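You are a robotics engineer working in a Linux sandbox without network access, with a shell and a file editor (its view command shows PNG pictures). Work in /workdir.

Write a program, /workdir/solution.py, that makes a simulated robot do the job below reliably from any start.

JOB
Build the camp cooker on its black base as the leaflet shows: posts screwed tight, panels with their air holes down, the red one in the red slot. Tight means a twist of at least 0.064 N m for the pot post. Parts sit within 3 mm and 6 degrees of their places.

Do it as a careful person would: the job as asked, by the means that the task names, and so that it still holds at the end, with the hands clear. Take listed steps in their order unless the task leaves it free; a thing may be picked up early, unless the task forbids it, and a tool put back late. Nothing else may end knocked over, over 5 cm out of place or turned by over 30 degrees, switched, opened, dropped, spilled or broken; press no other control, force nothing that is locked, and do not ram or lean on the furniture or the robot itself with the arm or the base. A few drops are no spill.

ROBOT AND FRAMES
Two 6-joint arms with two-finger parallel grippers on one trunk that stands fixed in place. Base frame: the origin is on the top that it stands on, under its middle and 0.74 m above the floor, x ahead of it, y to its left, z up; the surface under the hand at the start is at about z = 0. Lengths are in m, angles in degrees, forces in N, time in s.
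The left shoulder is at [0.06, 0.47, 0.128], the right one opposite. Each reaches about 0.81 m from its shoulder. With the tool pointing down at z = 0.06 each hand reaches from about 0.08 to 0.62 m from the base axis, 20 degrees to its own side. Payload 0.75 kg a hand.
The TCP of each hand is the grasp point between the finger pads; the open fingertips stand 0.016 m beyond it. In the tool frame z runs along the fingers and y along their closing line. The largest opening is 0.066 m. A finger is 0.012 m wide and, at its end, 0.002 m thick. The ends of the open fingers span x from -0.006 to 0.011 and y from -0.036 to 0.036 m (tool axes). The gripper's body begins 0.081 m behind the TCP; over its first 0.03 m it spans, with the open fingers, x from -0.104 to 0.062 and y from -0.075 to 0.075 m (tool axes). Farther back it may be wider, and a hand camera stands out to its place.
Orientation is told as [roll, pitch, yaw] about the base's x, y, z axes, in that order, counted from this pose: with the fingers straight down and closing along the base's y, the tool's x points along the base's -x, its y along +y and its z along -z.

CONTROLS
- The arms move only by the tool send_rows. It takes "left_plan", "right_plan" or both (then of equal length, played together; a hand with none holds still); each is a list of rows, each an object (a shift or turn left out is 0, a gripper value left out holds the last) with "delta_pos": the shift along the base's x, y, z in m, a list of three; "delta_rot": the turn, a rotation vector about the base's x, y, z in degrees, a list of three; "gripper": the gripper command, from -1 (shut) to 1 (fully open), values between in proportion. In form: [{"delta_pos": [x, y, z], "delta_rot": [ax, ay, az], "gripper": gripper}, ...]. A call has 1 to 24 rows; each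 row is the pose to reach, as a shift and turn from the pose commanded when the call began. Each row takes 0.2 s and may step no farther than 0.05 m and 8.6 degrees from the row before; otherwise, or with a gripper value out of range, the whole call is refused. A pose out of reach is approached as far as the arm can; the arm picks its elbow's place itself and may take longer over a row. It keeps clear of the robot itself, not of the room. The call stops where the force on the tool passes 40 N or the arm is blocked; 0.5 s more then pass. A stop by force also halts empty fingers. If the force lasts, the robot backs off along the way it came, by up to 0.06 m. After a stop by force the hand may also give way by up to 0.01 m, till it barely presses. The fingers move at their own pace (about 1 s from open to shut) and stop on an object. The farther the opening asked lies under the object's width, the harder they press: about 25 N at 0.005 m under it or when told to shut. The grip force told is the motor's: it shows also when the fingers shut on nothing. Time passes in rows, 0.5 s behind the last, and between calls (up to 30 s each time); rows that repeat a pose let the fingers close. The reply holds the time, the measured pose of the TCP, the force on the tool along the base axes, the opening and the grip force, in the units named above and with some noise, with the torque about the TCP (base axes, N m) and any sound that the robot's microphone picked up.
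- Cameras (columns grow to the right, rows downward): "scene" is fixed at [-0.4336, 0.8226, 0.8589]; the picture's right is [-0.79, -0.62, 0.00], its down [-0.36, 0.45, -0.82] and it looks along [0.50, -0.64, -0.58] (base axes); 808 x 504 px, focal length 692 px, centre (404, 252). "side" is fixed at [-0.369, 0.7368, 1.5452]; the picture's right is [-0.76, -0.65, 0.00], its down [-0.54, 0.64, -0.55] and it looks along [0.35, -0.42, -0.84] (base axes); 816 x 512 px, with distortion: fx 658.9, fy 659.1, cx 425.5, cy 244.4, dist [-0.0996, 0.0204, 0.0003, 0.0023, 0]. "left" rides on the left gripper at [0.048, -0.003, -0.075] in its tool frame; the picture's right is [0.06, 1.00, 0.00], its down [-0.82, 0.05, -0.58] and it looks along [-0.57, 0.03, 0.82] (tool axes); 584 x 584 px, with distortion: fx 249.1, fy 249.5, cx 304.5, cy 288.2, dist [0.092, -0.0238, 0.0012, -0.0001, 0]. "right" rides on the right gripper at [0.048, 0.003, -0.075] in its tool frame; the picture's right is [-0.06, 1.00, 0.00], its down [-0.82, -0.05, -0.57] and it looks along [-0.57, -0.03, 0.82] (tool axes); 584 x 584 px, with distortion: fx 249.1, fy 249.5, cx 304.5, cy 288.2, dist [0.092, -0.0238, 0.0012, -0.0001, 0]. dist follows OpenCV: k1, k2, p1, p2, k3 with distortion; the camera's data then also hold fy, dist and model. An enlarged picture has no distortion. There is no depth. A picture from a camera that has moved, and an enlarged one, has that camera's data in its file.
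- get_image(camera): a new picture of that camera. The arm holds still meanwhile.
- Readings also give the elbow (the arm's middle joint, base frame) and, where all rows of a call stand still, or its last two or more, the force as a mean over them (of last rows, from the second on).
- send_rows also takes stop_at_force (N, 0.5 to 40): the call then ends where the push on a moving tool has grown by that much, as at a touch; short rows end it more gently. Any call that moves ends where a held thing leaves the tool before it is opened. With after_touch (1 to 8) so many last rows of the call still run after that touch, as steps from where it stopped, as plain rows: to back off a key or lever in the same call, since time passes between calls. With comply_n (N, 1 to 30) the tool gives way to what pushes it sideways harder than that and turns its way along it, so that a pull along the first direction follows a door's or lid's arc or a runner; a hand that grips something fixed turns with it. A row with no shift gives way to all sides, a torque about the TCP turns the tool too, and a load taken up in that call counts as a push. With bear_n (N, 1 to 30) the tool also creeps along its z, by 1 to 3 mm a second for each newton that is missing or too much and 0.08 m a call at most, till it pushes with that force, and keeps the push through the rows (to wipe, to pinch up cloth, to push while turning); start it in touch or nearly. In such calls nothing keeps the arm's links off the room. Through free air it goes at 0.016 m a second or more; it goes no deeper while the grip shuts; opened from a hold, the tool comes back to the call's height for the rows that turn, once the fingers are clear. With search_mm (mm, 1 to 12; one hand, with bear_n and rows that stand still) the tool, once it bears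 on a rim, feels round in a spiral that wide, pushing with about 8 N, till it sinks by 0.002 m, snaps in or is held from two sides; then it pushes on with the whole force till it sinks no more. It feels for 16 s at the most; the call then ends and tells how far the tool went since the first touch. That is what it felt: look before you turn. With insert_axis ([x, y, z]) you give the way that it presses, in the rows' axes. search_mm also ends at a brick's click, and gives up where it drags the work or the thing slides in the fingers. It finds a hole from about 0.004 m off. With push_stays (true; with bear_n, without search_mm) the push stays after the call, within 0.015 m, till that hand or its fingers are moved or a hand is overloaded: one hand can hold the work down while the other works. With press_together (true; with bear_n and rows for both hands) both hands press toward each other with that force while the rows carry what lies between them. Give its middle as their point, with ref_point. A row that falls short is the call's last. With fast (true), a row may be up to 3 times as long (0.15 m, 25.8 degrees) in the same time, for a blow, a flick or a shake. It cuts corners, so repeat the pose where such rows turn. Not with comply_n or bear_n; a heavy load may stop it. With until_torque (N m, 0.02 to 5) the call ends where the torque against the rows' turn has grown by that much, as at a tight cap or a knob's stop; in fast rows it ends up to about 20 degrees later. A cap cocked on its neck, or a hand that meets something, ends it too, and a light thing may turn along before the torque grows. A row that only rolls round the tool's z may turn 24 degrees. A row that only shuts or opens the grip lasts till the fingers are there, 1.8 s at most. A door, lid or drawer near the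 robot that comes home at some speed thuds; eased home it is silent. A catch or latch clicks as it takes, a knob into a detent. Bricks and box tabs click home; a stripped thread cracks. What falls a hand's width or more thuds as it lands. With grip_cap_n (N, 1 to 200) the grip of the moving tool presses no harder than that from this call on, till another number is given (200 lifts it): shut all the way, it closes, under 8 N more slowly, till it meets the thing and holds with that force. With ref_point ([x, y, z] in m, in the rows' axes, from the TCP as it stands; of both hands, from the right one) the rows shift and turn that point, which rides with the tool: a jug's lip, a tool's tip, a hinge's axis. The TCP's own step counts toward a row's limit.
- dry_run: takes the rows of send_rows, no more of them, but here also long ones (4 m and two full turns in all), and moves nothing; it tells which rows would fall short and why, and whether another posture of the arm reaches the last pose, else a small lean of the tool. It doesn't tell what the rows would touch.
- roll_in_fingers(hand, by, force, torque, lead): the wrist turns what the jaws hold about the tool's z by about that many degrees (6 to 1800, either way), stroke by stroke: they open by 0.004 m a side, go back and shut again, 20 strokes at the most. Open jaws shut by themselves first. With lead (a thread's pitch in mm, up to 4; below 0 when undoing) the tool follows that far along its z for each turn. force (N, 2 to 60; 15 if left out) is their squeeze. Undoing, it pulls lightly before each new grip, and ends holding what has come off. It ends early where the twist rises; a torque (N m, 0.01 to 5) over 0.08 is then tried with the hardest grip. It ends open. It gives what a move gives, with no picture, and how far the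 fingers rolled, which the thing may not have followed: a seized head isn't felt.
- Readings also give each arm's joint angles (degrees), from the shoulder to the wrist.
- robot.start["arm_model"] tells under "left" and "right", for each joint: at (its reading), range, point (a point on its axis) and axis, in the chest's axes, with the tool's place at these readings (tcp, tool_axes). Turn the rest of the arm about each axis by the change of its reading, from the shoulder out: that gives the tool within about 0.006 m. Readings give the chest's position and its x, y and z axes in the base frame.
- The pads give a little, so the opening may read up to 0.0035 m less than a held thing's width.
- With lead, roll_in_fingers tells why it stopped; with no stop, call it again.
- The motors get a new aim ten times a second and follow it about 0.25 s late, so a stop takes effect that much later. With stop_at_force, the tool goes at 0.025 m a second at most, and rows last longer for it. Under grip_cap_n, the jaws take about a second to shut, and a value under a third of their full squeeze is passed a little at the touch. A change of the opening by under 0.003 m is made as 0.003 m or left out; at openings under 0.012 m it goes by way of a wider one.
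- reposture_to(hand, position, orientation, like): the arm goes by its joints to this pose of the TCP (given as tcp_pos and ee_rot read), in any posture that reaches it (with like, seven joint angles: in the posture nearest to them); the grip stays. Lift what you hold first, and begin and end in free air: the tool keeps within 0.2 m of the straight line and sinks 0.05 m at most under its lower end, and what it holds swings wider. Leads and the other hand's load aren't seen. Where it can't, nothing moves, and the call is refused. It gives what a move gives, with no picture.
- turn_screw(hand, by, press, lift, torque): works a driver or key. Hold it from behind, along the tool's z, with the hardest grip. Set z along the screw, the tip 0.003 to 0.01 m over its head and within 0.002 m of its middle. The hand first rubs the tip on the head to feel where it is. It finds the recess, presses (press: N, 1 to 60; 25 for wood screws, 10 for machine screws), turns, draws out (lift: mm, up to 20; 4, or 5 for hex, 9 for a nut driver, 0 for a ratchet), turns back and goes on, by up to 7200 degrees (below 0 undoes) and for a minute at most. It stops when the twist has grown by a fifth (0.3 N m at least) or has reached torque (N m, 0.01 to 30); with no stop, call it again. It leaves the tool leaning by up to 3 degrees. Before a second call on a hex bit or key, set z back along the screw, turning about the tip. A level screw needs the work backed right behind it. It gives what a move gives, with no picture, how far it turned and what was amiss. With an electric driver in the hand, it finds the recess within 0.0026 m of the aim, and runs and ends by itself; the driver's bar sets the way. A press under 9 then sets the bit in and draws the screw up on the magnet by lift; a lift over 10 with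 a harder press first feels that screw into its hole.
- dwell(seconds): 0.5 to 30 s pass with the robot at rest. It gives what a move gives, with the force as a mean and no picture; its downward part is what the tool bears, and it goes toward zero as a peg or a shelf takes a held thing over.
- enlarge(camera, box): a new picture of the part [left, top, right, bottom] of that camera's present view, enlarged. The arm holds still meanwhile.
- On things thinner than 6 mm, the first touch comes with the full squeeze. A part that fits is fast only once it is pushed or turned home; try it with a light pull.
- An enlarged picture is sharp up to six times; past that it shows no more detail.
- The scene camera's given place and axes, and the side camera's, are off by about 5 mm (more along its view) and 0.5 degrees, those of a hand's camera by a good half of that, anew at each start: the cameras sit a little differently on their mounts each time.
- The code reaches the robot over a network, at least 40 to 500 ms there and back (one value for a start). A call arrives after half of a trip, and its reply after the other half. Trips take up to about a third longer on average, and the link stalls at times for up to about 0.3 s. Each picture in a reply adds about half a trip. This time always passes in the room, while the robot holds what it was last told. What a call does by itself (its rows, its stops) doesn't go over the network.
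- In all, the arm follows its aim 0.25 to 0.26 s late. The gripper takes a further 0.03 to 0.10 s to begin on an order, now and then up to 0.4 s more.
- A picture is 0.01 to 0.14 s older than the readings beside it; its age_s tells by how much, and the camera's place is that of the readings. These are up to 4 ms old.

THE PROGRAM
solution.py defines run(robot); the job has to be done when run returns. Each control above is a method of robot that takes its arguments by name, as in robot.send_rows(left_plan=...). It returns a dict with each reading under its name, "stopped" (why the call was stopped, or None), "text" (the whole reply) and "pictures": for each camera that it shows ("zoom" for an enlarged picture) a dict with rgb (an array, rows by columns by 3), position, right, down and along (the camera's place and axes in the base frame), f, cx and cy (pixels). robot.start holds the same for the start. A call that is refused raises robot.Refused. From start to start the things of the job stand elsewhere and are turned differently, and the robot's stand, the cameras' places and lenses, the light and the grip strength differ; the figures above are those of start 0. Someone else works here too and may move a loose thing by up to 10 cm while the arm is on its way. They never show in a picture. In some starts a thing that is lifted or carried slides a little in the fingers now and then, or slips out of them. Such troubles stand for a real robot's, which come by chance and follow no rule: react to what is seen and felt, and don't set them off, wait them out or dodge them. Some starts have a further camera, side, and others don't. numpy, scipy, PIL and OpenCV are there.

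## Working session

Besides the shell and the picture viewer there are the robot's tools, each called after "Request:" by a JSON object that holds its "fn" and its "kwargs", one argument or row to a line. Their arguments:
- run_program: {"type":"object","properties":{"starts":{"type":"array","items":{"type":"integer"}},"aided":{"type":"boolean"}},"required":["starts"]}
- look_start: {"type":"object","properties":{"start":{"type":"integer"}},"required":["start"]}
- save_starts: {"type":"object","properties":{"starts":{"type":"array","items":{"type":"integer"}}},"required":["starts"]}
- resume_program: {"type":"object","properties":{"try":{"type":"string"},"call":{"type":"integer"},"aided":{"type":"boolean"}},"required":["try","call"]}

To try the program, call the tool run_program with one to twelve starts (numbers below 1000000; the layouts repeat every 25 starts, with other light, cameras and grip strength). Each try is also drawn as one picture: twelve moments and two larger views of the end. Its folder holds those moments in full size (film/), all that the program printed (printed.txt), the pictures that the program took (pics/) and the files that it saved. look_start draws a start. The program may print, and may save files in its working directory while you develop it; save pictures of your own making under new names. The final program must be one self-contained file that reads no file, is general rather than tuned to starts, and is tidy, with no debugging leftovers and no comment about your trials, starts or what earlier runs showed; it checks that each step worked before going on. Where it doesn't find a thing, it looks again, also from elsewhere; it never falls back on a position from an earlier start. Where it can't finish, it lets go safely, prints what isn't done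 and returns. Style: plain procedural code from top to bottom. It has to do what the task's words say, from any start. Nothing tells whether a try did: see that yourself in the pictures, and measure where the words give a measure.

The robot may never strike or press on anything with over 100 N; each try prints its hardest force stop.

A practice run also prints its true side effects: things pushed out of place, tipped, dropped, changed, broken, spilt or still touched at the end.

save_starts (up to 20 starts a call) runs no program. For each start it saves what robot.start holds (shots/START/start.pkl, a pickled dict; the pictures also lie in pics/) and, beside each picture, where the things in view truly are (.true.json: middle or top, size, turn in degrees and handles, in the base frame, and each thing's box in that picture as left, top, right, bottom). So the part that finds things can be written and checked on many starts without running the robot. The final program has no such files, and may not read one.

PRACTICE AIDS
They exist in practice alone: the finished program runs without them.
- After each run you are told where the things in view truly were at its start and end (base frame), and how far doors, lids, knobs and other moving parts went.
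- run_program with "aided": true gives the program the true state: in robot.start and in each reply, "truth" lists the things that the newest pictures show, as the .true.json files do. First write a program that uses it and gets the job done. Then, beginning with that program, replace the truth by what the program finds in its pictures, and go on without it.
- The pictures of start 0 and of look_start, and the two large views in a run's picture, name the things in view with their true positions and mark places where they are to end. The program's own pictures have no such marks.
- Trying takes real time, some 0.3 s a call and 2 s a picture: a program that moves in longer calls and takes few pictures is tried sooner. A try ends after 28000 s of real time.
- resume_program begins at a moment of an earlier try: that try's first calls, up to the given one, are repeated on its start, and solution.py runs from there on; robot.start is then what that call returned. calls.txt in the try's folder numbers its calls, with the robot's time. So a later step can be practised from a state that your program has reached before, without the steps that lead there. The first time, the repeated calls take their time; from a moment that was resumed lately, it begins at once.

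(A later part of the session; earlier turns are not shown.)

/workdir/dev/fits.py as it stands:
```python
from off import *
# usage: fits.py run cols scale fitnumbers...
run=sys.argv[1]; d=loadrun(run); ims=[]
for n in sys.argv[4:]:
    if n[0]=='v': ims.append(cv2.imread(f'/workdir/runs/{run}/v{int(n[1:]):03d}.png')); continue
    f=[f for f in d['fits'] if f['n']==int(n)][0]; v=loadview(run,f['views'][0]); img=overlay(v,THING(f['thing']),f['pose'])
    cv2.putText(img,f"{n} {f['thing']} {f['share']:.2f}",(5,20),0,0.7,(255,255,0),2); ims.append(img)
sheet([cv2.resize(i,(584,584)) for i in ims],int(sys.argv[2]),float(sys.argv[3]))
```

Request:
{"fn": "run_program", "kwargs": {
  "starts": [200,203,205,206,209,213,220,215,216,204,201,224],
  "aided": true
}}

```text
start 200: the program ran to its end; ended at 1590 s after 758 calls; force stops 0; side effects: none; picture: runs/037_start200/film.png
truly, at the start (base frame, m): priming pan middle [0.163, -0.089, 0.013], turned 28.0 degrees; red can stove middle [0.43, -0.22, 0.032], turned -90.0 degrees; copper filler cover middle [0.34, -0.22, 0.018], turned -90.0 degrees; pot ring middle [0.222, -0.367, 0.02], turned 100.0 degrees; blue brew pot middle [0.41, -0.36, 0.044], turned -90.0 degrees; blue brew lid middle [0.194, 0.307, 0.024], turned -151.0 degrees; low windscreen panel middle [0.4, 0.1, 0.032], turned 0.0 degrees; tall windscreen panel middle [0.4, 0.147, 0.052], turned 0.0 degrees; tall windscreen panel middle [0.4, 0.192, 0.052], turned 0.0 degrees; tall windscreen panel middle [0.4, 0.237, 0.052], turned 0.0 degrees; tall windscreen panel middle [0.4, 0.282, 0.052], turned 0.0 degrees; tall windscreen panel middle [0.4, 0.327, 0.052], turned 0.0 degrees; pot post middle [0.265, 0.095, 0.051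], turned -90.0 degrees; pot post middle [0.265, 0.15, 0.051], turned -90.0 degrees; pot post middle [0.265, 0.205, 0.051], turned -90.0 degrees; cooker base middle [0.335, -0.055, 0.02], turned -90.0 degrees
truly, at the end (base frame, m): priming pan middle [0.335, -0.057, 0.027], turned -15.0 degrees; red can stove middle [0.335, -0.056, 0.044], turned -133.0 degrees; copper filler cover middle [0.335, -0.055, 0.07], turned -104.0 degrees; pot ring middle [0.334, -0.057, 0.1], turned 30.0 degrees; blue brew pot middle [0.335, -0.072, 0.128], turned -90.0 degrees; blue brew lid middle [0.336, -0.057, 0.171], turned 1.0 degrees; low windscreen panel middle [0.257, -0.057, 0.042], turned -89.0 degrees; tall windscreen panel middle [0.374, -0.124, 0.062], turned -149.0 degrees; tall windscreen panel middle [0.295, -0.124, 0.062], turned -29.0 degrees; tall windscreen panel middle [0.412, -0.057, 0.062], turned -89.0 degrees; tall windscreen panel middle [0.374, 0.011, 0.062], turned 151.0 degrees; tall windscreen panel middle [0.295, 0.011, 0.062], turned -149.0 degrees; pot post middle [0.311, -0.097, 0.061], turned -120.0 degrees; pot post middle [0.381, -0.056, 0.061], turned -73.0 degrees; pot post middle [0.311, -0.016, 0.061], turned -114.0 degrees; green camp t-shirt middle [0.596, -0.485, 0.035], its own corners (two of the hem, then the upper outer ends) [[0.677, -0.49, 0.002], [0.601, -0.508, 0.001], [0.58, -0.386, 0.001], [0.657, -0.558, 0.003]], the middle of its top edge [0.504, -0.433, 0.002], 17% lying open
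finished c755 t1580

start 203: the program ran to its end; ended at 1661 s after 836 calls; force stops 0; side effects: none; picture: runs/037_start203/film.png
truly, at the start (base frame, m): priming pan middle [0.272, -0.223, 0.017], turned -90.0 degrees; red can stove middle [0.43, -0.22, 0.032], turned -90.0 degrees; copper filler cover middle [0.345, -0.244, 0.018], turned 39.0 degrees; pot ring middle [0.236, -0.33, 0.02], turned 2.0 degrees; blue brew pot middle [0.41, -0.36, 0.044], turned -90.0 degrees; blue brew lid middle [0.228, 0.334, 0.024], turned -90.0 degrees; low windscreen panel middle [0.4, 0.1, 0.032], turned 0.0 degrees; tall windscreen panel middle [0.4, 0.147, 0.052], turned 0.0 degrees; tall windscreen panel middle [0.4, 0.192, 0.052], turned 0.0 degrees; tall windscreen panel middle [0.4, 0.237, 0.052], turned 0.0 degrees; tall windscreen panel middle [0.4, 0.282, 0.052], turned 0.0 degrees; tall windscreen panel middle [0.4, 0.327, 0.052], turned 0.0 degrees; pot post middle [0.265, 0.095, 0.051], turned -90.0 degrees; pot post middle [0.265, 0.15, 0.051], turned -90.0 degrees; pot post middle [0.265, 0.205, 0.051], turned -90.0 degrees; cooker base middle [0.335, -0.055, 0.02], turned -90.0 degrees
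truly, at the end (base frame, m): priming pan middle [0.334, -0.057, 0.027], turned -59.0 degrees; red can stove middle [0.334, -0.056, 0.044], turned -119.0 degrees; copper filler cover middle [0.333, -0.055, 0.07], turned 25.0 degrees; pot ring middle [0.334, -0.057, 0.1], turned 30.0 degrees; blue brew pot middle [0.334, -0.07, 0.128], turned -90.0 degrees; blue brew lid middle [0.335, -0.056, 0.171], turned 46.0 degrees; low windscreen panel middle [0.256, -0.057, 0.042], turned -90.0 degrees; tall windscreen panel middle [0.374, -0.124, 0.062], turned -149.0 degrees; tall windscreen panel middle [0.295, -0.124, 0.062], turned -29.0 degrees; tall windscreen panel middle [0.412, -0.056, 0.062], turned -89.0 degrees; tall windscreen panel middle [0.373, 0.011, 0.062], turned -29.0 degrees; tall windscreen panel middle [0.295, 0.011, 0.062], turned -149.0 degrees; pot post middle [0.311, -0.097, 0.061], turned -122.0 degrees; pot post middle [0.381, -0.056, 0.061], turned -73.0 degrees; pot post middle [0.31, -0.016, 0.061], turned -120.0 degrees; cooker base middle [0.334, -0.057, 0.02], turned -90.0 degrees
 RECOVER tall panel c463 t951 Lost('a part slipped out of the left hand') open 0.0
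 look_for tall panel c465 t954 [402.9 244.1 38.5]
   found [403.3 243.9 9.0] tilt 0
finished c833 t1652

start 205: the program ran to its end; ended at 2601 s after 1589 calls; force stops 0; side effects: none; picture: runs/037_start205/film.png
truly, at the start (base frame, m): priming pan middle [0.173, -0.096, 0.015], turned -22.0 degrees; red can stove middle [0.43, -0.17, 0.032], turned -90.0 degrees; copper filler cover middle [0.361, -0.147, 0.018], turned -99.0 degrees; pot ring middle [0.16, -0.241, 0.017], turned -80.0 degrees; blue brew pot middle [0.41, -0.309, 0.044], turned -90.0 degrees; blue brew lid middle [0.251, 0.375, 0.024], turned -100.0 degrees; low windscreen panel middle [0.4, 0.15, 0.032], turned 0.0 degrees; tall windscreen panel middle [0.4, 0.198, 0.052], turned 0.0 degrees; tall windscreen panel middle [0.4, 0.243, 0.052], turned 0.0 degrees; tall windscreen panel middle [0.4, 0.288, 0.052], turned 0.0 degrees; tall windscreen panel middle [0.4, 0.333, 0.052], turned 0.0 degrees; tall windscreen panel middle [0.4, 0.378, 0.052], turned 0.0 degrees; pot post middle [0.265, 0.145, 0.051], turned -90.0 degrees; pot post middle [0.265, 0.2, 0.051], turned -90.0 degrees; pot post middle [0.265, 0.255, 0.051], turned -90.0 degrees; cooker base middle [0.335, -0.005, 0.02], turned -90.0 degrees
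truly, at the end (base frame, m): priming pan middle [0.336, -0.006, 0.027], turned -67.0 degrees; red can stove middle [0.337, -0.004, 0.044], turned -30.0 degrees; copper filler cover middle [0.337, -0.006, 0.07], turned -144.0 degrees; pot ring middle [0.337, -0.005, 0.1], turned -90.0 degrees; blue brew pot middle [0.411, -0.309, 0.044], turned -90.0 degrees; blue brew lid middle [0.252, 0.375, 0.024], turned -100.0 degrees; low windscreen panel middle [0.401, 0.15, 0.032], turned 0.0 degrees; tall windscreen panel middle [0.3, -0.069, 0.061], turned -30.0 degrees; tall windscreen panel middle [0.389, 0.264, 0.053], turned 2.0 degrees; tall windscreen panel middle [0.401, 0.29, 0.051], turned 0.0 degrees; tall windscreen panel middle [0.401, 0.335, 0.051], turned 0.0 degrees; tall windscreen panel middle [0.401, 0.38, 0.051], turned 0.0 degrees; pot post middle [0.313, -0.046, 0.061], turned -89.0 degrees; pot post middle [0.383, -0.005, 0.061], turned -89.0 degrees; pot post middle [0.313, 0.036, 0.061], turned -104.0 degrees; green camp t-shirt middle [0.596, -0.435, 0.035], its own corners (two of the hem, then the upper outer ends) [[0.677, -0.439, 0.002], [0.601, -0.458, 0.001], [0.58, -0.336, 0.001], [0.657, -0.508, 0.003]], the middle of its top edge [0.504, -0.382, 0.002], 17% lying open
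 tall panel c681 t1257 [400.1 245.2 9.0]
   found [400.2 245.3 9.0] tilt 0
 RECOVER tall panel c691 t1280 Lost('the tall panel is not where it was') open 21.5
 look_for tall panel c693 t1284 [400.2 245.3 9.0]
   found [400.1 245.2 9.0] tilt 0
 RECOVER tall panel c703 t1307 Lost('the tall panel is not where it was') open 22.0
 look_for tall panel c705 t1311 [400.1 245.2 9.0]
   found [400.0 245.2 9.0] tilt 0
 RECOVER tall panel c715 t1334 Lost('the tall panel is not where it was') open 21.8
 look_for tall panel c717 t1338 [400.0 245.2 9.0]
   found [400.1 245.3 9.0] tilt 0
 RECOVER tall panel c727 t1361 Lost('the tall panel is not where it was') open 22.6
 look_for tall panel c729 t1365 [400.1 245.3 9.0]
   found [399.9 245.1 9.0] tilt 0
FAILED tall panel at -60 degrees c736 t1378 Trouble('the tall panel would not stay in its seat')
 RECOVER tall panel c743 t1393 Lost('the tall panel is not where it was') open 21.8
 look_for tall panel c745 t1397 [400.2 208.3 9.0]
FAILED tall panel at -60 degrees c790 t1491 Trouble('the tall panel was not found')
 RECOVER tall panel c797 t1513 Lost('the tall panel is not where it was') open 21.6
 look_for tall panel c799 t1517 [399.9 245.1 9.0]
   found [400.3 245.2 9.0] tilt 0
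 RECOVER tall panel c809 t1541 Lost('the tall panel is not where it was') open 22.2
 look_for tall panel c811 t1544 [400.3 245.2 9.0]
   found [400.0 245.0 9.0] tilt 0
 RECOVER tall panel c821 t1567 Lost('the tall panel is not where it was') open 21.5
 look_for tall panel c823 t1571 [400.0 245.0 9.0]
   found [399.9 245.1 9.0] tilt 0
 RECOVER tall panel c959 t1739 Trouble('the tall panel did not go into its seat') open 0.8
 look_for tall panel c965 t1753 [398.5 245.1 9.2]
   found [398.1 245.2 9.0] tilt 0
 RECOVER tall panel c1096 t1916 Trouble('the tall panel did not go into its seat') open 0.8
 look_for tall panel c1104 t1932 [395.9 246.5 9.1]
   found [396.9 245.2 9.0] tilt 0
 RECOVER tall panel c1241 t2107 Trouble('the tall panel did not go into its seat') open 0.8
 look_for tall panel c1247 t2121 [395.4 244.6 9.3]
   found [394.2 245.5 9.0] tilt 0
 RECOVER tall panel c1386 t2293 Trouble('the tall panel did not go into its seat') open 0.8
 look_for tall panel c1394 t2310 [393.2 245.5 8.9]
   found [395.0 245.3 9.0] tilt 0
 RECOVER tall panel c1530 t2478 Trouble('the tall panel did not go into its seat') open 0.8
 look_for tall panel c1538 t2494 [393.8 246.4 8.7]
FAILED tall panel at -60 degrees c1583 t2585 Trouble('the tall panel was not found')

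start 206: the program ran to its end; ended at 1548 s after 753 calls; force stops 0; side effects: none; picture: runs/037_start206/film.png
truly, at the start (base frame, m): priming pan middle [0.178, -0.029, 0.015], turned -57.0 degrees; red can stove middle [0.409, -0.221, 0.032], turned -108.0 degrees; copper filler cover middle [0.34, -0.22, 0.018], turned -90.0 degrees; pot ring middle [0.229, -0.395, 0.02], turned -68.0 degrees; blue brew pot middle [0.41, -0.359, 0.044], turned -90.0 degrees; blue brew lid middle [0.249, 0.339, 0.024], turned -126.0 degrees; low windscreen panel middle [0.4, 0.1, 0.032], turned 0.0 degrees; tall windscreen panel middle [0.4, 0.148, 0.052], turned 0.0 degrees; tall windscreen panel middle [0.4, 0.193, 0.052], turned 0.0 degrees; tall windscreen panel middle [0.4, 0.238, 0.052], turned 0.0 degrees; tall windscreen panel middle [0.4, 0.283, 0.052], turned 0.0 degrees; tall windscreen panel middle [0.4, 0.328, 0.052], turned 0.0 degrees; pot post middle [0.265, 0.095, 0.051], turned -90.0 degrees; pot post middle [0.265, 0.15, 0.051], turned -90.0 degrees; pot post middle [0.265, 0.205, 0.051], turned -90.0 degrees; cooker base middle [0.335, -0.055, 0.02], turned -90.0 degrees
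truly, at the end (base frame, m): priming pan middle [0.334, -0.056, 0.027], turned -75.0 degrees; red can stove middle [0.335, -0.055, 0.044], turned -151.0 degrees; copper filler cover middle [0.334, -0.054, 0.07], turned -43.0 degrees; pot ring middle [0.334, -0.056, 0.1], turned 30.0 degrees; blue brew pot middle [0.335, -0.069, 0.128], turned -89.0 degrees; blue brew lid middle [0.334, -0.054, 0.171], turned -5.0 degrees; low windscreen panel middle [0.255, -0.057, 0.042], turned -89.0 degrees; tall windscreen panel middle [0.373, -0.123, 0.062], turned -149.0 degrees; tall windscreen panel middle [0.295, -0.123, 0.062], turned -29.0 degrees; tall windscreen panel middle [0.412, -0.055, 0.062], turned -89.0 degrees; tall windscreen panel middle [0.372, 0.013, 0.062], turned -29.0 degrees; tall windscreen panel middle [0.294, 0.012, 0.062], turned -149.0 degrees; pot post middle [0.311, -0.096, 0.061], turned -120.0 degrees; pot post middle [0.381, -0.055, 0.061], turned -86.0 degrees; pot post middle [0.31, -0.015, 0.061], turned -133.0 degrees; green camp t-shirt middle [0.596, -0.485, 0.035], its own corners (two of the hem, then the upper outer ends) [[0.677, -0.489, 0.002], [0.601, -0.508, 0.001], [0.58, -0.386, 0.001], [0.657, -0.558, 0.003]], the middle of its top edge [0.504, -0.432, 0.002], 17% lying open
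finished c750 t1538

start 209: the program ran to its end; ended at 6156 s after 4981 calls; force stops 0; side effects: none; picture: runs/037_start209/film.png
truly, at the start (base frame, m): priming pan middle [0.159, -0.032, 0.013], turned -82.0 degrees; red can stove middle [0.43, -0.22, 0.032], turned -90.0 degrees; copper filler cover middle [0.34, -0.22, 0.018], turned -90.0 degrees; pot ring middle [0.201, -0.371, 0.02], turned -82.0 degrees; blue brew pot middle [0.41, -0.359, 0.044], turned -90.0 degrees; blue brew lid middle [0.24, 0.328, 0.024], turned -169.0 degrees; low windscreen panel middle [0.4, 0.1, 0.032], turned 0.0 degrees; tall windscreen panel middle [0.4, 0.148, 0.052], turned 0.0 degrees; tall windscreen panel middle [0.4, 0.193, 0.052], turned 0.0 degrees; tall windscreen panel middle [0.4, 0.238, 0.052], turned 0.0 degrees; tall windscreen panel middle [0.4, 0.283, 0.052], turned 0.0 degrees; tall windscreen panel middle [0.4, 0.328, 0.052], turned 0.0 degrees; pot post middle [0.265, 0.095, 0.051], turned -90.0 degrees; pot post middle [0.265, 0.15, 0.051], turned -90.0 degrees; pot post middle [0.265, 0.205, 0.051], turned -90.0 degrees; cooker base middle [0.335, -0.055, 0.02], turned -90.0 degrees
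truly, at the end (base frame, m): priming pan middle [0.334, -0.058, 0.027], turned -125.0 degrees; red can stove middle [0.335, -0.058, 0.044], turned 0.0 degrees; copper filler cover middle [0.334, -0.058, 0.07], turned -165.0 degrees; pot ring middle [0.335, -0.058, 0.1], turned 31.0 degrees; blue brew pot middle [0.345, -0.069, 0.132], turned -17.0 degrees; blue brew lid middle [0.319, 0.235, 0.026], turned 177.0 degrees; low windscreen panel middle [0.257, -0.058, 0.042], turned -90.0 degrees; tall windscreen panel middle [0.374, -0.126, 0.062], turned -150.0 degrees; tall windscreen panel middle [0.296, -0.126, 0.062], turned -30.0 degrees; tall windscreen panel middle [0.413, -0.058, 0.062], turned -90.0 degrees; tall windscreen panel middle [0.374, 0.009, 0.062], turned -30.0 degrees; tall windscreen panel middle [0.296, 0.009, 0.062], turned -150.0 degrees; pot post middle [0.312, -0.099, 0.061], turned -125.0 degrees; pot post middle [0.382, -0.058, 0.061], turned -75.0 degrees; pot post middle [0.312, -0.017, 0.061], turned -105.0 degrees; cooker base middle [0.335, -0.058, 0.02], turned -90.0 degrees
7 279.2 8.4]
   found [277.2 276.7 8.4] tilt 0
 RECOVER lid c3513 t4421 Trouble('the left hand cannot reach [ 0.33 -0.05  0.2 ]') open 16.1
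 look_for lid c3519 t4435 [277.8 276.2 8.4]
   found [279.2 274.0 8.8] tilt 0
 RECOVER lid c3572 t4503 Trouble('the left hand cannot reach [ 0.33 -0.05  0.2 ]') open 15.8
 look_for lid c3580 t4519 [280.1 273.6 8.0]
   found [285.5 272.6 8.8] tilt 0
 RECOVER lid c3684 t4636 Trouble('the left hand cannot reach [ 0.33 -0.05  0.2 ]') open 15.9
 look_for lid c3692 t4652 [286.3 272.1 8.3]
   found [290.3 267.2 8.7] tilt 0
 RECOVER lid c3760 t4734 Trouble('the left hand cannot reach [ 0.33 -0.05  0.2 ]') open 16.1
 look_for lid c3768 t4750 [291.0 266.6 8.3]
   found [292.2 264.9 8.6] tilt 0
 RECOVER lid c3891 t4884 Trouble('the lid did not go into its seat') open 15.9
 look_for lid c3898 t4899 [292.9 264.5 8.3]
   found [291.0 259.3 8.5] tilt 0
FAILED lid c3905 t4909 Trouble('the lid would not stay in its seat')
 RECOVER lid c4032 t5045 Trouble('the lid did not go into its seat') open 15.9
 look_for lid c4039 t5060 [291.4 259.3 8.0]
   found [293.3 256.5 8.4] tilt 0
 RECOVER lid c4160 t5191 Trouble('the lid did not go into its seat') open 15.9
 look_for lid c4168 t5207 [294.2 256.2 8.4]
   found [294.3 253.8 8.5] tilt 0
 RECOVER lid c4289 t5339 Trouble('the lid did not go into its seat') open 15.9
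 look_for lid c4297 t5354 [295.1 253.4 8.1]
   found [296.2 253.0 8.7] tilt 0
 RECOVER lid c4386 t5456 Trouble('the left hand cannot reach [ 0.33 -0.05  0.2 ]') open 15.9
 look_for lid c4392 t5470 [297.0 253.0 8.3]
   found [303.1 252.9 8.5] tilt 0
 RECOVER lid c4471 t5560 Trouble('the left hand cannot reach [ 0.33 -0.05  0.21]') open 16.1
 look_for lid c4479 t5576 [303.8 252.4 8.4]
   found [306.2 251.3 8.4] tilt 0
 RECOVER lid c4570 t5678 Trouble('the left hand cannot reach [ 0.34 -0.06  0.2 ]') open 15.9
 look_for lid c4578 t5694 [306.9 251.1 8.4]
   found [308.9 247.3 8.7] tilt 0
 RECOVER lid c4701 t5827 Trouble('the left hand cannot reach [ 0.33 -0.06  0.2 ]') open 15.9
 look_for lid c4708 t5842 [309.6 247.0 8.3]
   found [316.1 244.9 11.0] tilt 3
 RECOVER lid c4833 t5977 Trouble('the lid did not go into its seat') open 15.9
 look_for lid c4839 t5990 [316.7 244.5 10.7]
   found [315.6 243.4 10.9] tilt 3
 RECOVER lid c4963 t6123 Trouble('the lid did not go into its seat') open 15.8
 look_for lid c4968 t6136 [316.5 242.9 10.5]
   found [315.7 239.6 11.2] tilt 3
FAILED lid c4975 t6146 Trouble('the lid would not stay in its seat')

start 213: the program ran to its end; ended at 1656 s after 948 calls; force stops 0; side effects: none; picture: runs/037_start213/film.png
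truly, at the start (base frame, m): priming pan middle [0.25, -0.17, 0.017], turned -90.0 degrees; red can stove middle [0.411, -0.197, 0.032], turned -168.0 degrees; copper filler cover middle [0.34, -0.17, 0.018], turned -90.0 degrees; pot ring middle [0.235, -0.31, 0.02], turned 85.0 degrees; blue brew pot middle [0.41, -0.309, 0.044], turned -90.0 degrees; blue brew lid middle [0.231, 0.441, 0.02], turned -41.0 degrees; low windscreen panel middle [0.4, 0.15, 0.032], turned 0.0 degrees; tall windscreen panel middle [0.4, 0.198, 0.052], turned 0.0 degrees; tall windscreen panel middle [0.4, 0.243, 0.052], turned 0.0 degrees; tall windscreen panel middle [0.4, 0.288, 0.052], turned 0.0 degrees; tall windscreen panel middle [0.4, 0.333, 0.052], turned 0.0 degrees; tall windscreen panel middle [0.4, 0.378, 0.052], turned 0.0 degrees; pot post middle [0.265, 0.145, 0.051], turned -90.0 degrees; pot post middle [0.265, 0.2, 0.051], turned -90.0 degrees; pot post middle [0.265, 0.255, 0.051], turned -90.0 degrees; cooker base middle [0.335, -0.005, 0.02], turned -90.0 degrees
truly, at the end (base frame, m): priming pan middle [0.335, -0.005, 0.027], turned -65.0 degrees; red can stove middle [0.335, -0.006, 0.044], turned -65.0 degrees; copper filler cover middle [0.336, -0.007, 0.07], turned -165.0 degrees; pot ring middle [0.334, -0.005, 0.1], turned 149.0 degrees; blue brew pot middle [0.333, -0.02, 0.128], turned -91.0 degrees; blue brew lid middle [0.334, -0.007, 0.171], turned 19.0 degrees; low windscreen panel middle [0.255, -0.005, 0.042], turned -90.0 degrees; tall windscreen panel middle [0.372, -0.074, 0.062], turned -150.0 degrees; tall windscreen panel middle [0.294, -0.073, 0.062], turned -30.0 degrees; tall windscreen panel middle [0.412, -0.008, 0.062],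 turned -90.0 degrees; tall windscreen panel middle [0.375, 0.061, 0.062], turned -30.0 degrees; tall windscreen panel middle [0.297, 0.062, 0.062], turned -150.0 degrees; pot post middle [0.31, -0.046, 0.061], turned -89.0 degrees; pot post middle [0.381, -0.007, 0.061], turned 60.0 degrees; pot post middle [0.311, 0.035, 0.061], turned -122.0 degrees; green camp t-shirt middle [0.596, -0.435, 0.035], its own corners (two of the hem, then the upper outer ends) [[0.677, -0.439, 0.002], [0.601, -0.458, 0.001], [0.58, -0.336, 0.001], [0.657, -0.508, 0.003]], the middle of its top edge [0.504, -0.382, 0.002], 17% lying open
 RECOVER pot c850 t1440 Lost('the pot is not where it was') open 21.8
 look_for pot c852 t1444 [409.1 -285.2 9.3]
   found [407.9 -235.9 9.9] tilt 0
finished c946 t1648

start 220: the program ran to its end; ended at 141 s after 78 calls; force stops 0; side effects: none; picture: runs/037_start220/film.png
truly, at the start (base frame, m): priming pan middle [0.182, -0.201, 0.016], turned -111.0 degrees; red can stove middle [0.438, -0.252, 0.032], turned -68.0 degrees; copper filler cover middle [0.459, -0.116, 0.018], turned -170.0 degrees; pot ring middle [0.229, -0.367, 0.02], turned 71.0 degrees; blue brew pot middle [0.41, -0.36, 0.044], turned -90.0 degrees; blue brew lid middle [0.19, 0.294, 0.024], turned 37.0 degrees; low windscreen panel middle [0.4, 0.1, 0.032], turned 0.0 degrees; tall windscreen panel middle [0.4, 0.147, 0.052], turned 0.0 degrees; tall windscreen panel middle [0.4, 0.192, 0.052], turned 0.0 degrees; tall windscreen panel middle [0.4, 0.237, 0.052], turned 0.0 degrees; tall windscreen panel middle [0.4, 0.282, 0.052], turned 0.0 degrees; tall windscreen panel middle [0.4, 0.327, 0.052], turned 0.0 degrees; pot post middle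 [0.265, 0.095, 0.051], turned -90.0 degrees; pot post middle [0.265, 0.15, 0.051], turned -90.0 degrees; pot post middle [0.265, 0.205, 0.051], turned -90.0 degrees; cooker base middle [0.335, -0.055, 0.02], turned -90.0 degrees
truly, at the end (base frame, m): priming pan middle [0.182, -0.201, 0.016], turned -111.0 degrees; red can stove middle [0.438, -0.252, 0.032], turned -68.0 degrees; copper filler cover middle [0.459, -0.116, 0.018], turned -170.0 degrees; pot ring middle [0.229, -0.367, 0.02], turned 71.0 degrees; blue brew pot middle [0.41, -0.36, 0.044], turned -90.0 degrees; blue brew lid middle [0.19, 0.294, 0.024], turned 37.0 degrees; low windscreen panel middle [0.4, 0.1, 0.032], turned 0.0 degrees; tall windscreen panel middle [0.4, 0.147, 0.052], turned 0.0 degrees; tall windscreen panel middle [0.4, 0.192, 0.052], turned 0.0 degrees; tall windscreen panel middle [0.4, 0.237, 0.052], turned 0.0 degrees; tall windscreen panel middle [0.4, 0.282, 0.052], turned 0.0 degrees; tall windscreen panel middle [0.4, 0.327, 0.052], turned 0.0 degrees; pot post middle [0.265, 0.095, 0.051], turned -90.0 degrees; pot post middle [0.265, 0.15, 0.051], turned -90.0 degrees; pot post middle [0.265, 0.205, 0.051], turned -90.0 degrees; cooker base middle [0.335, -0.055, 0.02], turned -90.0 degrees
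FAILED calibrating the left arm c42 t87 Trouble('the left camera does not show its fingers')
FAILED calibrating the left arm c52 t102 Trouble('the left camera does not show its fingers')
FAILED calibrating the left arm c62 t116 Trouble('the left camera does not show its fingers')
FAILED calibrating the left arm c72 t131 Trouble('the left camera does not show its fingers')

start 215: the program ran to its end; ended at 1405 s after 726 calls; force stops 1, the hardest at 43 N; side effects: none; picture: runs/037_start215/film.png
truly, at the start (base frame, m): priming pan middle [0.15, -0.129, 0.008], turned 76.0 degrees; red can stove middle [0.43, -0.22, 0.032], turned -90.0 degrees; copper filler cover middle [0.34, -0.22, 0.018], turned -90.0 degrees; pot ring middle [0.223, -0.368, 0.02], turned -25.0 degrees; blue brew pot middle [0.41, -0.359, 0.044], turned -90.0 degrees; blue brew lid middle [0.158, 0.277, 0.02], turned -98.0 degrees; low windscreen panel middle [0.4, 0.1, 0.032], turned 0.0 degrees; tall windscreen panel middle [0.4, 0.148, 0.052], turned 0.0 degrees; tall windscreen panel middle [0.4, 0.193, 0.052], turned 0.0 degrees; tall windscreen panel middle [0.4, 0.238, 0.052], turned 0.0 degrees; tall windscreen panel middle [0.4, 0.283, 0.052], turned 0.0 degrees; tall windscreen panel middle [0.4, 0.328, 0.052], turned 0.0 degrees; pot post middle [0.265, 0.095, 0.051], turned -90.0 degrees; pot post middle [0.265, 0.15, 0.051], turned -90.0 degrees; pot post middle [0.265, 0.205, 0.051], turned -90.0 degrees; cooker base middle [0.335, -0.055, 0.02], turned -90.0 degrees
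truly, at the end (base frame, m): priming pan middle [0.152, -0.131, 0.008], turned 79.0 degrees; red can stove middle [0.43, -0.22, 0.032], turned -90.0 degrees; copper filler cover middle [0.34, -0.22, 0.018], turned -90.0 degrees; pot ring middle [0.223, -0.368, 0.02], turned -25.0 degrees; blue brew pot middle [0.41, -0.36, 0.044], turned -90.0 degrees; blue brew lid middle [0.157, 0.277, 0.02], turned -98.0 degrees; low windscreen panel middle [0.4, 0.1, 0.032], turned 0.0 degrees; tall windscreen panel middle [0.4, 0.149, 0.051], turned 0.0 degrees; tall windscreen panel middle [0.4, 0.194, 0.051], turned 0.0 degrees; tall windscreen panel middle [0.4, 0.239, 0.051], turned 0.0 degrees; tall windscreen panel middle [0.4, 0.284, 0.051], turned 0.0 degrees; tall windscreen panel middle [0.4, 0.329, 0.051], turned 0.0 degrees; pot post middle [0.311, -0.097, 0.061], turned -120.0 degrees; pot post middle [0.382, -0.056, 0.061], turned 90.0 degrees; pot post middle [0.311, -0.015, 0.061], turned -104.0 degrees; cooker base middle [0.335, -0.056, 0.02], turned -90.0 degrees
46.2 -129.8 -14.1]
   found [146.3 -129.4 -17.6] tilt 9
 RECOVER pan c539 t1041 Lost('the pan is not where it was') open 18.5
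 look_for pan c541 t1045 [146.3 -129.4 -17.6]
   found [146.1 -130.1 -15.7] tilt 11
 RECOVER pan c551 t1064 Lost('the pan is not where it was') open 18.2
 look_for pan c553 t1068 [146.1 -130.1 -15.7]
   found [146.4 -129.6 -14.3] tilt 10
 RECOVER pan c563 t1088 Lost('the pan is not where it was') open 17.7
 look_for pan c565 t1092 [146.4 -129.6 -14.3]
   found [145.6 -129.7 -14.0] tilt 10
 RECOVER pan c575 t1111 Lost('the pan is not where it was') open 18.2
 look_for pan c577 t1115 [145.6 -129.7 -14.0]
   found [145.7 -130.0 -15.8] tilt 10
 RECOVER pan c587 t1134 Lost('the pan is not where it was') open 17.7
 look_for pan c589 t1138 [145.7 -130.0 -15.8]
   found [145.8 -129.8 -16.4] tilt 9
 RECOVER pan c599 t1158 Lost('the pan is not where it was') open 18.5
 look_for pan c601 t1162 [145.8 -129.8 -16.4]
   found [146.1 -129.9 -15.0] tilt 10
FAILED pan c608 t1173 Trouble('the pan would not stay in its seat')
 RECOVER pan c615 t1186 Lost('the pan is not where it was') open 17.7
 look_for pan c617 t1190 [146.1 -129.9 -15.0]
   found [145.2 -127.8 -14.3] tilt 4
 RECOVER pan c627 t1210 Lost('the pan is not where it was') open 18.2
 look_for pan c629 t1214 [145.2 -127.8 -14.3]
   found [145.7 -129.9 -14.8] tilt 10
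 RECOVER pan c639 t1233 Lost('the pan is not where it was') open 18.5
 look_for pan c641 t1237 [145.7 -129.9 -14.8]
   found [145.7 -130.0 -16.2] tilt 11
 RECOVER pan c651 t1257 Lost('the pan is not where it was') open 17.7
 look_for pan c653 t1261 [145.7 -130.0 -16.2]
   found [146.4 -129.8 -14.4] tilt 10
 RECOVER pan c663 t1281 Lost('the pan is not where it was') open 18.2
 look_for pan c665 t1285 [146.4 -129.8 -14.4]
   found [145.5 -129.9 -14.3] tilt 11
 RECOVER pan c675 t1305 Lost('the pan is not where it was') open 18.5
 look_for pan c677 t1309 [145.5 -129.9 -14.3]
   found [145.6 -129.8 -15.0] tilt 10
 RECOVER pan c687 t1329 Lost('the pan is not where it was') open 17.7
 look_for pan c689 t1333 [145.6 -129.8 -15.0]
   found [146.1 -129.9 -16.2] tilt 10
 RECOVER pan c699 t1353 Lost('the pan is not where it was') open 18.2
 look_for pan c701 t1357 [146.1 -129.9 -16.2]
   found [145.0 -129.7 -14.5] tilt 11
 RECOVER pan c711 t1377 Lost('the pan is not where it was') open 18.5
 look_for pan c713 t1381 [145.0 -129.7 -14.5]
   found [145.3 -129.9 -15.7] tilt 10
FAILED pan c720 t1392 Trouble('the pan would not stay in its seat')

start 216: the program ran to its end; ended at 1744 s after 938 calls; force stops 0; side effects: none; picture: runs/037_start216/film.png
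truly, at the start (base frame, m): priming pan middle [0.175, -0.153, 0.015], turned 180.0 degrees; red can stove middle [0.418, -0.257, 0.032], turned 172.0 degrees; copper filler cover middle [0.34, -0.22, 0.018], turned -90.0 degrees; pot ring middle [0.214, -0.339, 0.02], turned 161.0 degrees; blue brew pot middle [0.41, -0.36, 0.044], turned -90.0 degrees; blue brew lid middle [0.157, 0.265, 0.02], turned 105.0 degrees; low windscreen panel middle [0.4, 0.1, 0.032], turned 0.0 degrees; tall windscreen panel middle [0.4, 0.147, 0.052], turned 0.0 degrees; tall windscreen panel middle [0.4, 0.192, 0.052], turned 0.0 degrees; tall windscreen panel middle [0.4, 0.237, 0.052], turned 0.0 degrees; tall windscreen panel middle [0.4, 0.282, 0.052], turned 0.0 degrees; tall windscreen panel middle [0.4, 0.327, 0.052], turned 0.0 degrees; pot post middle [0.265, 0.095, 0.051], turned -90.0 degrees; pot post middle [0.265, 0.15, 0.051], turned -90.0 degrees; pot post middle [0.265, 0.205, 0.051], turned -90.0 degrees; cooker base middle [0.335, -0.055, 0.02], turned -90.0 degrees
truly, at the end (base frame, m): priming pan middle [0.333, -0.056, 0.027], turned 143.0 degrees; red can stove middle [0.333, -0.056, 0.044], turned -112.0 degrees; copper filler cover middle [0.333, -0.058, 0.07], turned -42.0 degrees; pot ring middle [0.332, -0.057, 0.1], turned 150.0 degrees; blue brew pot middle [0.334, -0.072, 0.128], turned -87.0 degrees; blue brew lid middle [0.333, -0.057, 0.171], turned -86.0 degrees; low windscreen panel middle [0.255, -0.058, 0.042], turned -89.0 degrees; tall windscreen panel middle [0.372, -0.124, 0.062], turned 31.0 degrees; tall windscreen panel middle [0.295, -0.125, 0.062], turned -29.0 degrees; tall windscreen panel middle [0.411, -0.056, 0.062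], turned -89.0 degrees; tall windscreen panel middle [0.371, 0.011, 0.062], turned -28.0 degrees; tall windscreen panel middle [0.292, 0.01, 0.062], turned -149.0 degrees; pot post middle [0.31, -0.098, 0.061], turned -92.0 degrees; pot post middle [0.379, -0.056, 0.061], turned -69.0 degrees; pot post middle [0.308, -0.016, 0.061], turned -87.0 degrees; green camp t-shirt middle [0.596, -0.485, 0.035], its own corners (two of the hem, then the upper outer ends) [[0.677, -0.49, 0.002], [0.601, -0.508, 0.001], [0.58, -0.386, 0.001], [0.657, -0.558, 0.003]], the middle of its top edge [0.504, -0.433, 0.002], 17% lying open
finished c935 t1735

start 204: the program ran to its end; ended at 1992 s after 1016 calls; force stops 0; side effects: none; picture: runs/037_start204/film.png
truly, at the start (base frame, m): priming pan middle [0.192, -0.039, 0.017], turned -103.0 degrees; red can stove middle [0.43, -0.17, 0.032], turned -90.0 degrees; copper filler cover middle [0.351, -0.196, 0.018], turned 154.0 degrees; pot ring middle [0.215, -0.344, 0.02], turned 143.0 degrees; blue brew pot middle [0.41, -0.31, 0.044], turned -90.0 degrees; blue brew lid middle [0.227, 0.338, 0.024], turned -76.0 degrees; low windscreen panel middle [0.4, 0.15, 0.032], turned 0.0 degrees; tall windscreen panel middle [0.4, 0.197, 0.052], turned 0.0 degrees; tall windscreen panel middle [0.4, 0.242, 0.052], turned 0.0 degrees; tall windscreen panel middle [0.4, 0.287, 0.052], turned 0.0 degrees; tall windscreen panel middle [0.4, 0.332, 0.052], turned 0.0 degrees; tall windscreen panel middle [0.4, 0.377, 0.052], turned 0.0 degrees; pot post middle [0.265, 0.145, 0.051], turned -90.0 degrees; pot post middle [0.265, 0.2, 0.051], turned -90.0 degrees; pot post middle [0.265, 0.255, 0.051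], turned -90.0 degrees; cooker base middle [0.335, -0.005, 0.02], turned -90.0 degrees
truly, at the end (base frame, m): priming pan middle [0.336, -0.005, 0.027], turned -91.0 degrees; red can stove middle [0.336, -0.006, 0.044], turned -29.0 degrees; copper filler cover middle [0.337, -0.007, 0.07], turned 80.0 degrees; pot ring middle [0.336, -0.005, 0.1], turned -89.0 degrees; blue brew pot middle [0.335, -0.02, 0.128], turned -89.0 degrees; blue brew lid middle [0.334, -0.006, 0.171], turned 180.0 degrees; low windscreen panel middle [0.258, -0.008, 0.042], turned -89.0 degrees; tall windscreen panel middle [0.375, -0.073, 0.062], turned -149.0 degrees; tall windscreen panel middle [0.297, -0.074, 0.062], turned -29.0 degrees; tall windscreen panel middle [0.413, -0.005, 0.062], turned -89.0 degrees; tall windscreen panel middle [0.374, 0.062, 0.062], turned -29.0 degrees; tall windscreen panel middle [0.296, 0.061, 0.062], turned -149.0 degrees; pot post middle [0.312, -0.047, 0.061], turned -72.0 degrees; pot post middle [0.382, -0.005, 0.061], turned -104.0 degrees; pot post middle [0.311, 0.035, 0.061], turned -119.0 degrees; green camp t-shirt middle [0.596, -0.435, 0.035], its own corners (two of the hem, then the upper outer ends) [[0.677, -0.44, 0.002], [0.601, -0.458, 0.001], [0.58, -0.336, 0.001], [0.657, -0.508, 0.003]], the middle of its top edge [0.504, -0.383, 0.002], 17% lying open
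missing ['ring']
 look_for ring c394 t834 None
   found [209.6 -338.7 8.7] tilt 6
finished c1014 t1984

start 201: the program ran to its end; ended at 2009 s after 1172 calls; force stops 2, the hardest at 45 N; side effects: none; picture: runs/037_start201/film.png
truly, at the start (base frame, m): priming pan middle [0.143, -0.043, 0.008], turned 12.0 degrees; red can stove middle [0.443, -0.225, 0.032], turned -54.0 degrees; copper filler cover middle [0.34, -0.22, 0.018], turned -90.0 degrees; pot ring middle [0.217, -0.352, 0.02], turned -160.0 degrees; blue brew pot middle [0.41, -0.359, 0.044], turned -90.0 degrees; blue brew lid middle [0.254, 0.338, 0.024], turned -74.0 degrees; low windscreen panel middle [0.4, 0.1, 0.032], turned 0.0 degrees; tall windscreen panel middle [0.4, 0.148, 0.052], turned 0.0 degrees; tall windscreen panel middle [0.4, 0.193, 0.052], turned 0.0 degrees; tall windscreen panel middle [0.4, 0.238, 0.052], turned 0.0 degrees; tall windscreen panel middle [0.4, 0.283, 0.052], turned 0.0 degrees; tall windscreen panel middle [0.4, 0.328, 0.052], turned 0.0 degrees; pot post middle [0.265, 0.095, 0.051], turned -90.0 degrees; pot post middle [0.265, 0.15, 0.051], turned -90.0 degrees; pot post middle [0.265, 0.205, 0.051], turned -90.0 degrees; cooker base middle [0.335, -0.055, 0.02], turned -90.0 degrees
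truly, at the end (base frame, m): priming pan middle [0.333, -0.055, 0.027], turned -29.0 degrees; red can stove middle [0.334, -0.055, 0.044], turned 39.0 degrees; pot ring middle [0.333, -0.056, 0.1], turned 151.0 degrees; blue brew pot middle [0.334, -0.07, 0.128], turned -90.0 degrees; blue brew lid middle [0.333, -0.055, 0.171], turned -24.0 degrees; low windscreen panel middle [0.256, -0.056, 0.042], turned -89.0 degrees; tall windscreen panel middle [0.373, -0.122, 0.062], turned -149.0 degrees; tall windscreen panel middle [0.296, -0.123, 0.062], turned -29.0 degrees; tall windscreen panel middle [0.412, -0.055, 0.062], turned -89.0 degrees; tall windscreen panel middle [0.372, 0.012, 0.062], turned -29.0 degrees; tall windscreen panel middle [0.294, 0.012, 0.062], turned -149.0 degrees; pot post middle [0.311, -0.096, 0.061], turned -122.0 degrees; pot post middle [0.381, -0.055, 0.061], turned -57.0 degrees; pot post middle [0.31, -0.015, 0.061], turned -135.0 degrees; cooker base middle [0.334, -0.055, 0.02], turned -89.0 degrees; green camp t-shirt middle [0.596, -0.485, 0.035], its own corners (two of the hem, then the upper outer ends) [[0.677, -0.489, 0.002], [0.601, -0.508, 0.001], [0.58, -0.386, 0.001], [0.657, -0.558, 0.003]], the middle of its top edge [0.504, -0.432, 0.002], 17% lying open
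 RECOVER lid c758 t1284 Lost('the lid is not in the fingers') open 31.4
 look_for lid c761 t1289 [250.9 340.2 7.0]
   found [246.3 342.6 5.8] tilt 1
 slide pot c867 t1481 right cost 9.3 lean 20
 slide pot c955 t1638 right cost 9.4 lean 20
FAILED the last check c1077 t1815 Trouble('the left hand was stopped on its way')
 slide pot c1090 t1838 right cost 9.4 lean 20
finished c1169 t2000

start 224: the program ran to its end; ended at 1420 s after 868 calls; force stops 0; side effects: none; picture: runs/037_start224/film.png
truly, at the start (base frame, m): priming pan middle [0.17, -0.159, 0.014], turned -172.0 degrees; red can stove middle [0.43, -0.22, 0.032], turned -90.0 degrees; copper filler cover middle [0.346, -0.259, 0.018], turned 82.0 degrees; pot ring middle [0.203, -0.331, 0.02], turned 121.0 degrees; blue brew pot middle [0.41, -0.359, 0.044], turned -90.0 degrees; blue brew lid middle [0.21, 0.346, 0.024], turned -167.0 degrees; low windscreen panel middle [0.4, 0.1, 0.032], turned 0.0 degrees; tall windscreen panel middle [0.4, 0.148, 0.052], turned 0.0 degrees; tall windscreen panel middle [0.4, 0.193, 0.052], turned 0.0 degrees; tall windscreen panel middle [0.4, 0.238, 0.052], turned 0.0 degrees; tall windscreen panel middle [0.4, 0.283, 0.052], turned 0.0 degrees; tall windscreen panel middle [0.4, 0.328, 0.052], turned 0.0 degrees; pot post middle [0.265, 0.095, 0.051], turned -90.0 degrees; pot post middle [0.265, 0.15, 0.051], turned -90.0 degrees; pot post middle [0.265, 0.205, 0.051], turned -90.0 degrees; cooker base middle [0.335, -0.055, 0.02], turned -90.0 degrees
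truly, at the end (base frame, m): priming pan middle [0.333, -0.058, 0.027], turned -160.0 degrees; red can stove middle [0.333, -0.058, 0.044], turned -2.0 degrees; copper filler cover middle [0.335, -0.057, 0.07], turned 5.0 degrees; pot ring middle [0.334, -0.059, 0.1], turned 29.0 degrees; blue brew pot middle [0.334, -0.073, 0.128], turned -91.0 degrees; blue brew lid middle [0.335, -0.058, 0.171], turned -18.0 degrees; low windscreen panel middle [0.256, -0.057, 0.042], turned 89.0 degrees; tall windscreen panel middle [0.371, -0.127, 0.062], turned -151.0 degrees; tall windscreen panel middle [0.294, -0.125, 0.062], turned -31.0 degrees; tall windscreen panel middle [0.412, -0.061, 0.062], turned -91.0 degrees; tall windscreen panel middle [0.374, 0.009, 0.062], turned -31.0 degrees; tall windscreen panel middle [0.297, 0.01, 0.062], turned -151.0 degrees; pot post middle [0.31, -0.099, 0.061], turned -123.0 degrees; pot post middle [0.381, -0.059, 0.061], turned -76.0 degrees; pot post middle [0.311, -0.017, 0.061], turned -121.0 degrees; cooker base middle [0.334, -0.058, 0.02], turned -91.0 degrees
finished c865 t1412
```

```bash
cd /workdir; awk '/^== calibrating the left/{n++} n==1' runs/037_start220/trace.txt | cut -c1-170 | head -14; grep -h " finger share" runs/03[47]*/trace.txt | awk '{print $6}' | sort | uniq -c | tr '\n' ' '; n=$(awk '/^== calibrating the left/{n++} n==1' runs/037_start220/trace.txt | grep -m1 "finger share" | sed 's/.*v\[\([0-9]*\)\].*/\1/'); echo $n; python3 dev/fits.py 037_start220 2 1.0 v$n v$((n+1))
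```

```text
== calibrating the left arm c35 t76
   grip   c37 t81 30 -> 30.0 0.0N
   grip   c38 t82 30 -> 30.0 0.1N
   grip   c40 t85 66 -> 66.0 0.0N
   grip   c41 t87 66 -> 66.0 0.0N
      fit12 c42 v[18] finger share 0.48 n 33 at [ 0.93  0.37 -9.84] tilt 0.0 d [ 0.93  0.37 -9.84 -0.01  0.02  0.  ]
      fit13 c42 v[19] finger share 0.60 n 33 at [ 1.32 -0.61 -8.71] tilt 0.2 d [ 1.32 -0.61 -8.71 -0.12  0.1   0.09]
FAILED calibrating the left arm c42 t87 Trouble('the left camera does not show its fingers')
Traceback (most recent call last):
  File "solution.py", line 1792, in act
    try: action(*a)
         ~~~~~~^^^^
  File "solution.py", line 1510, in prepare
    calibrate_arm(arm)
```

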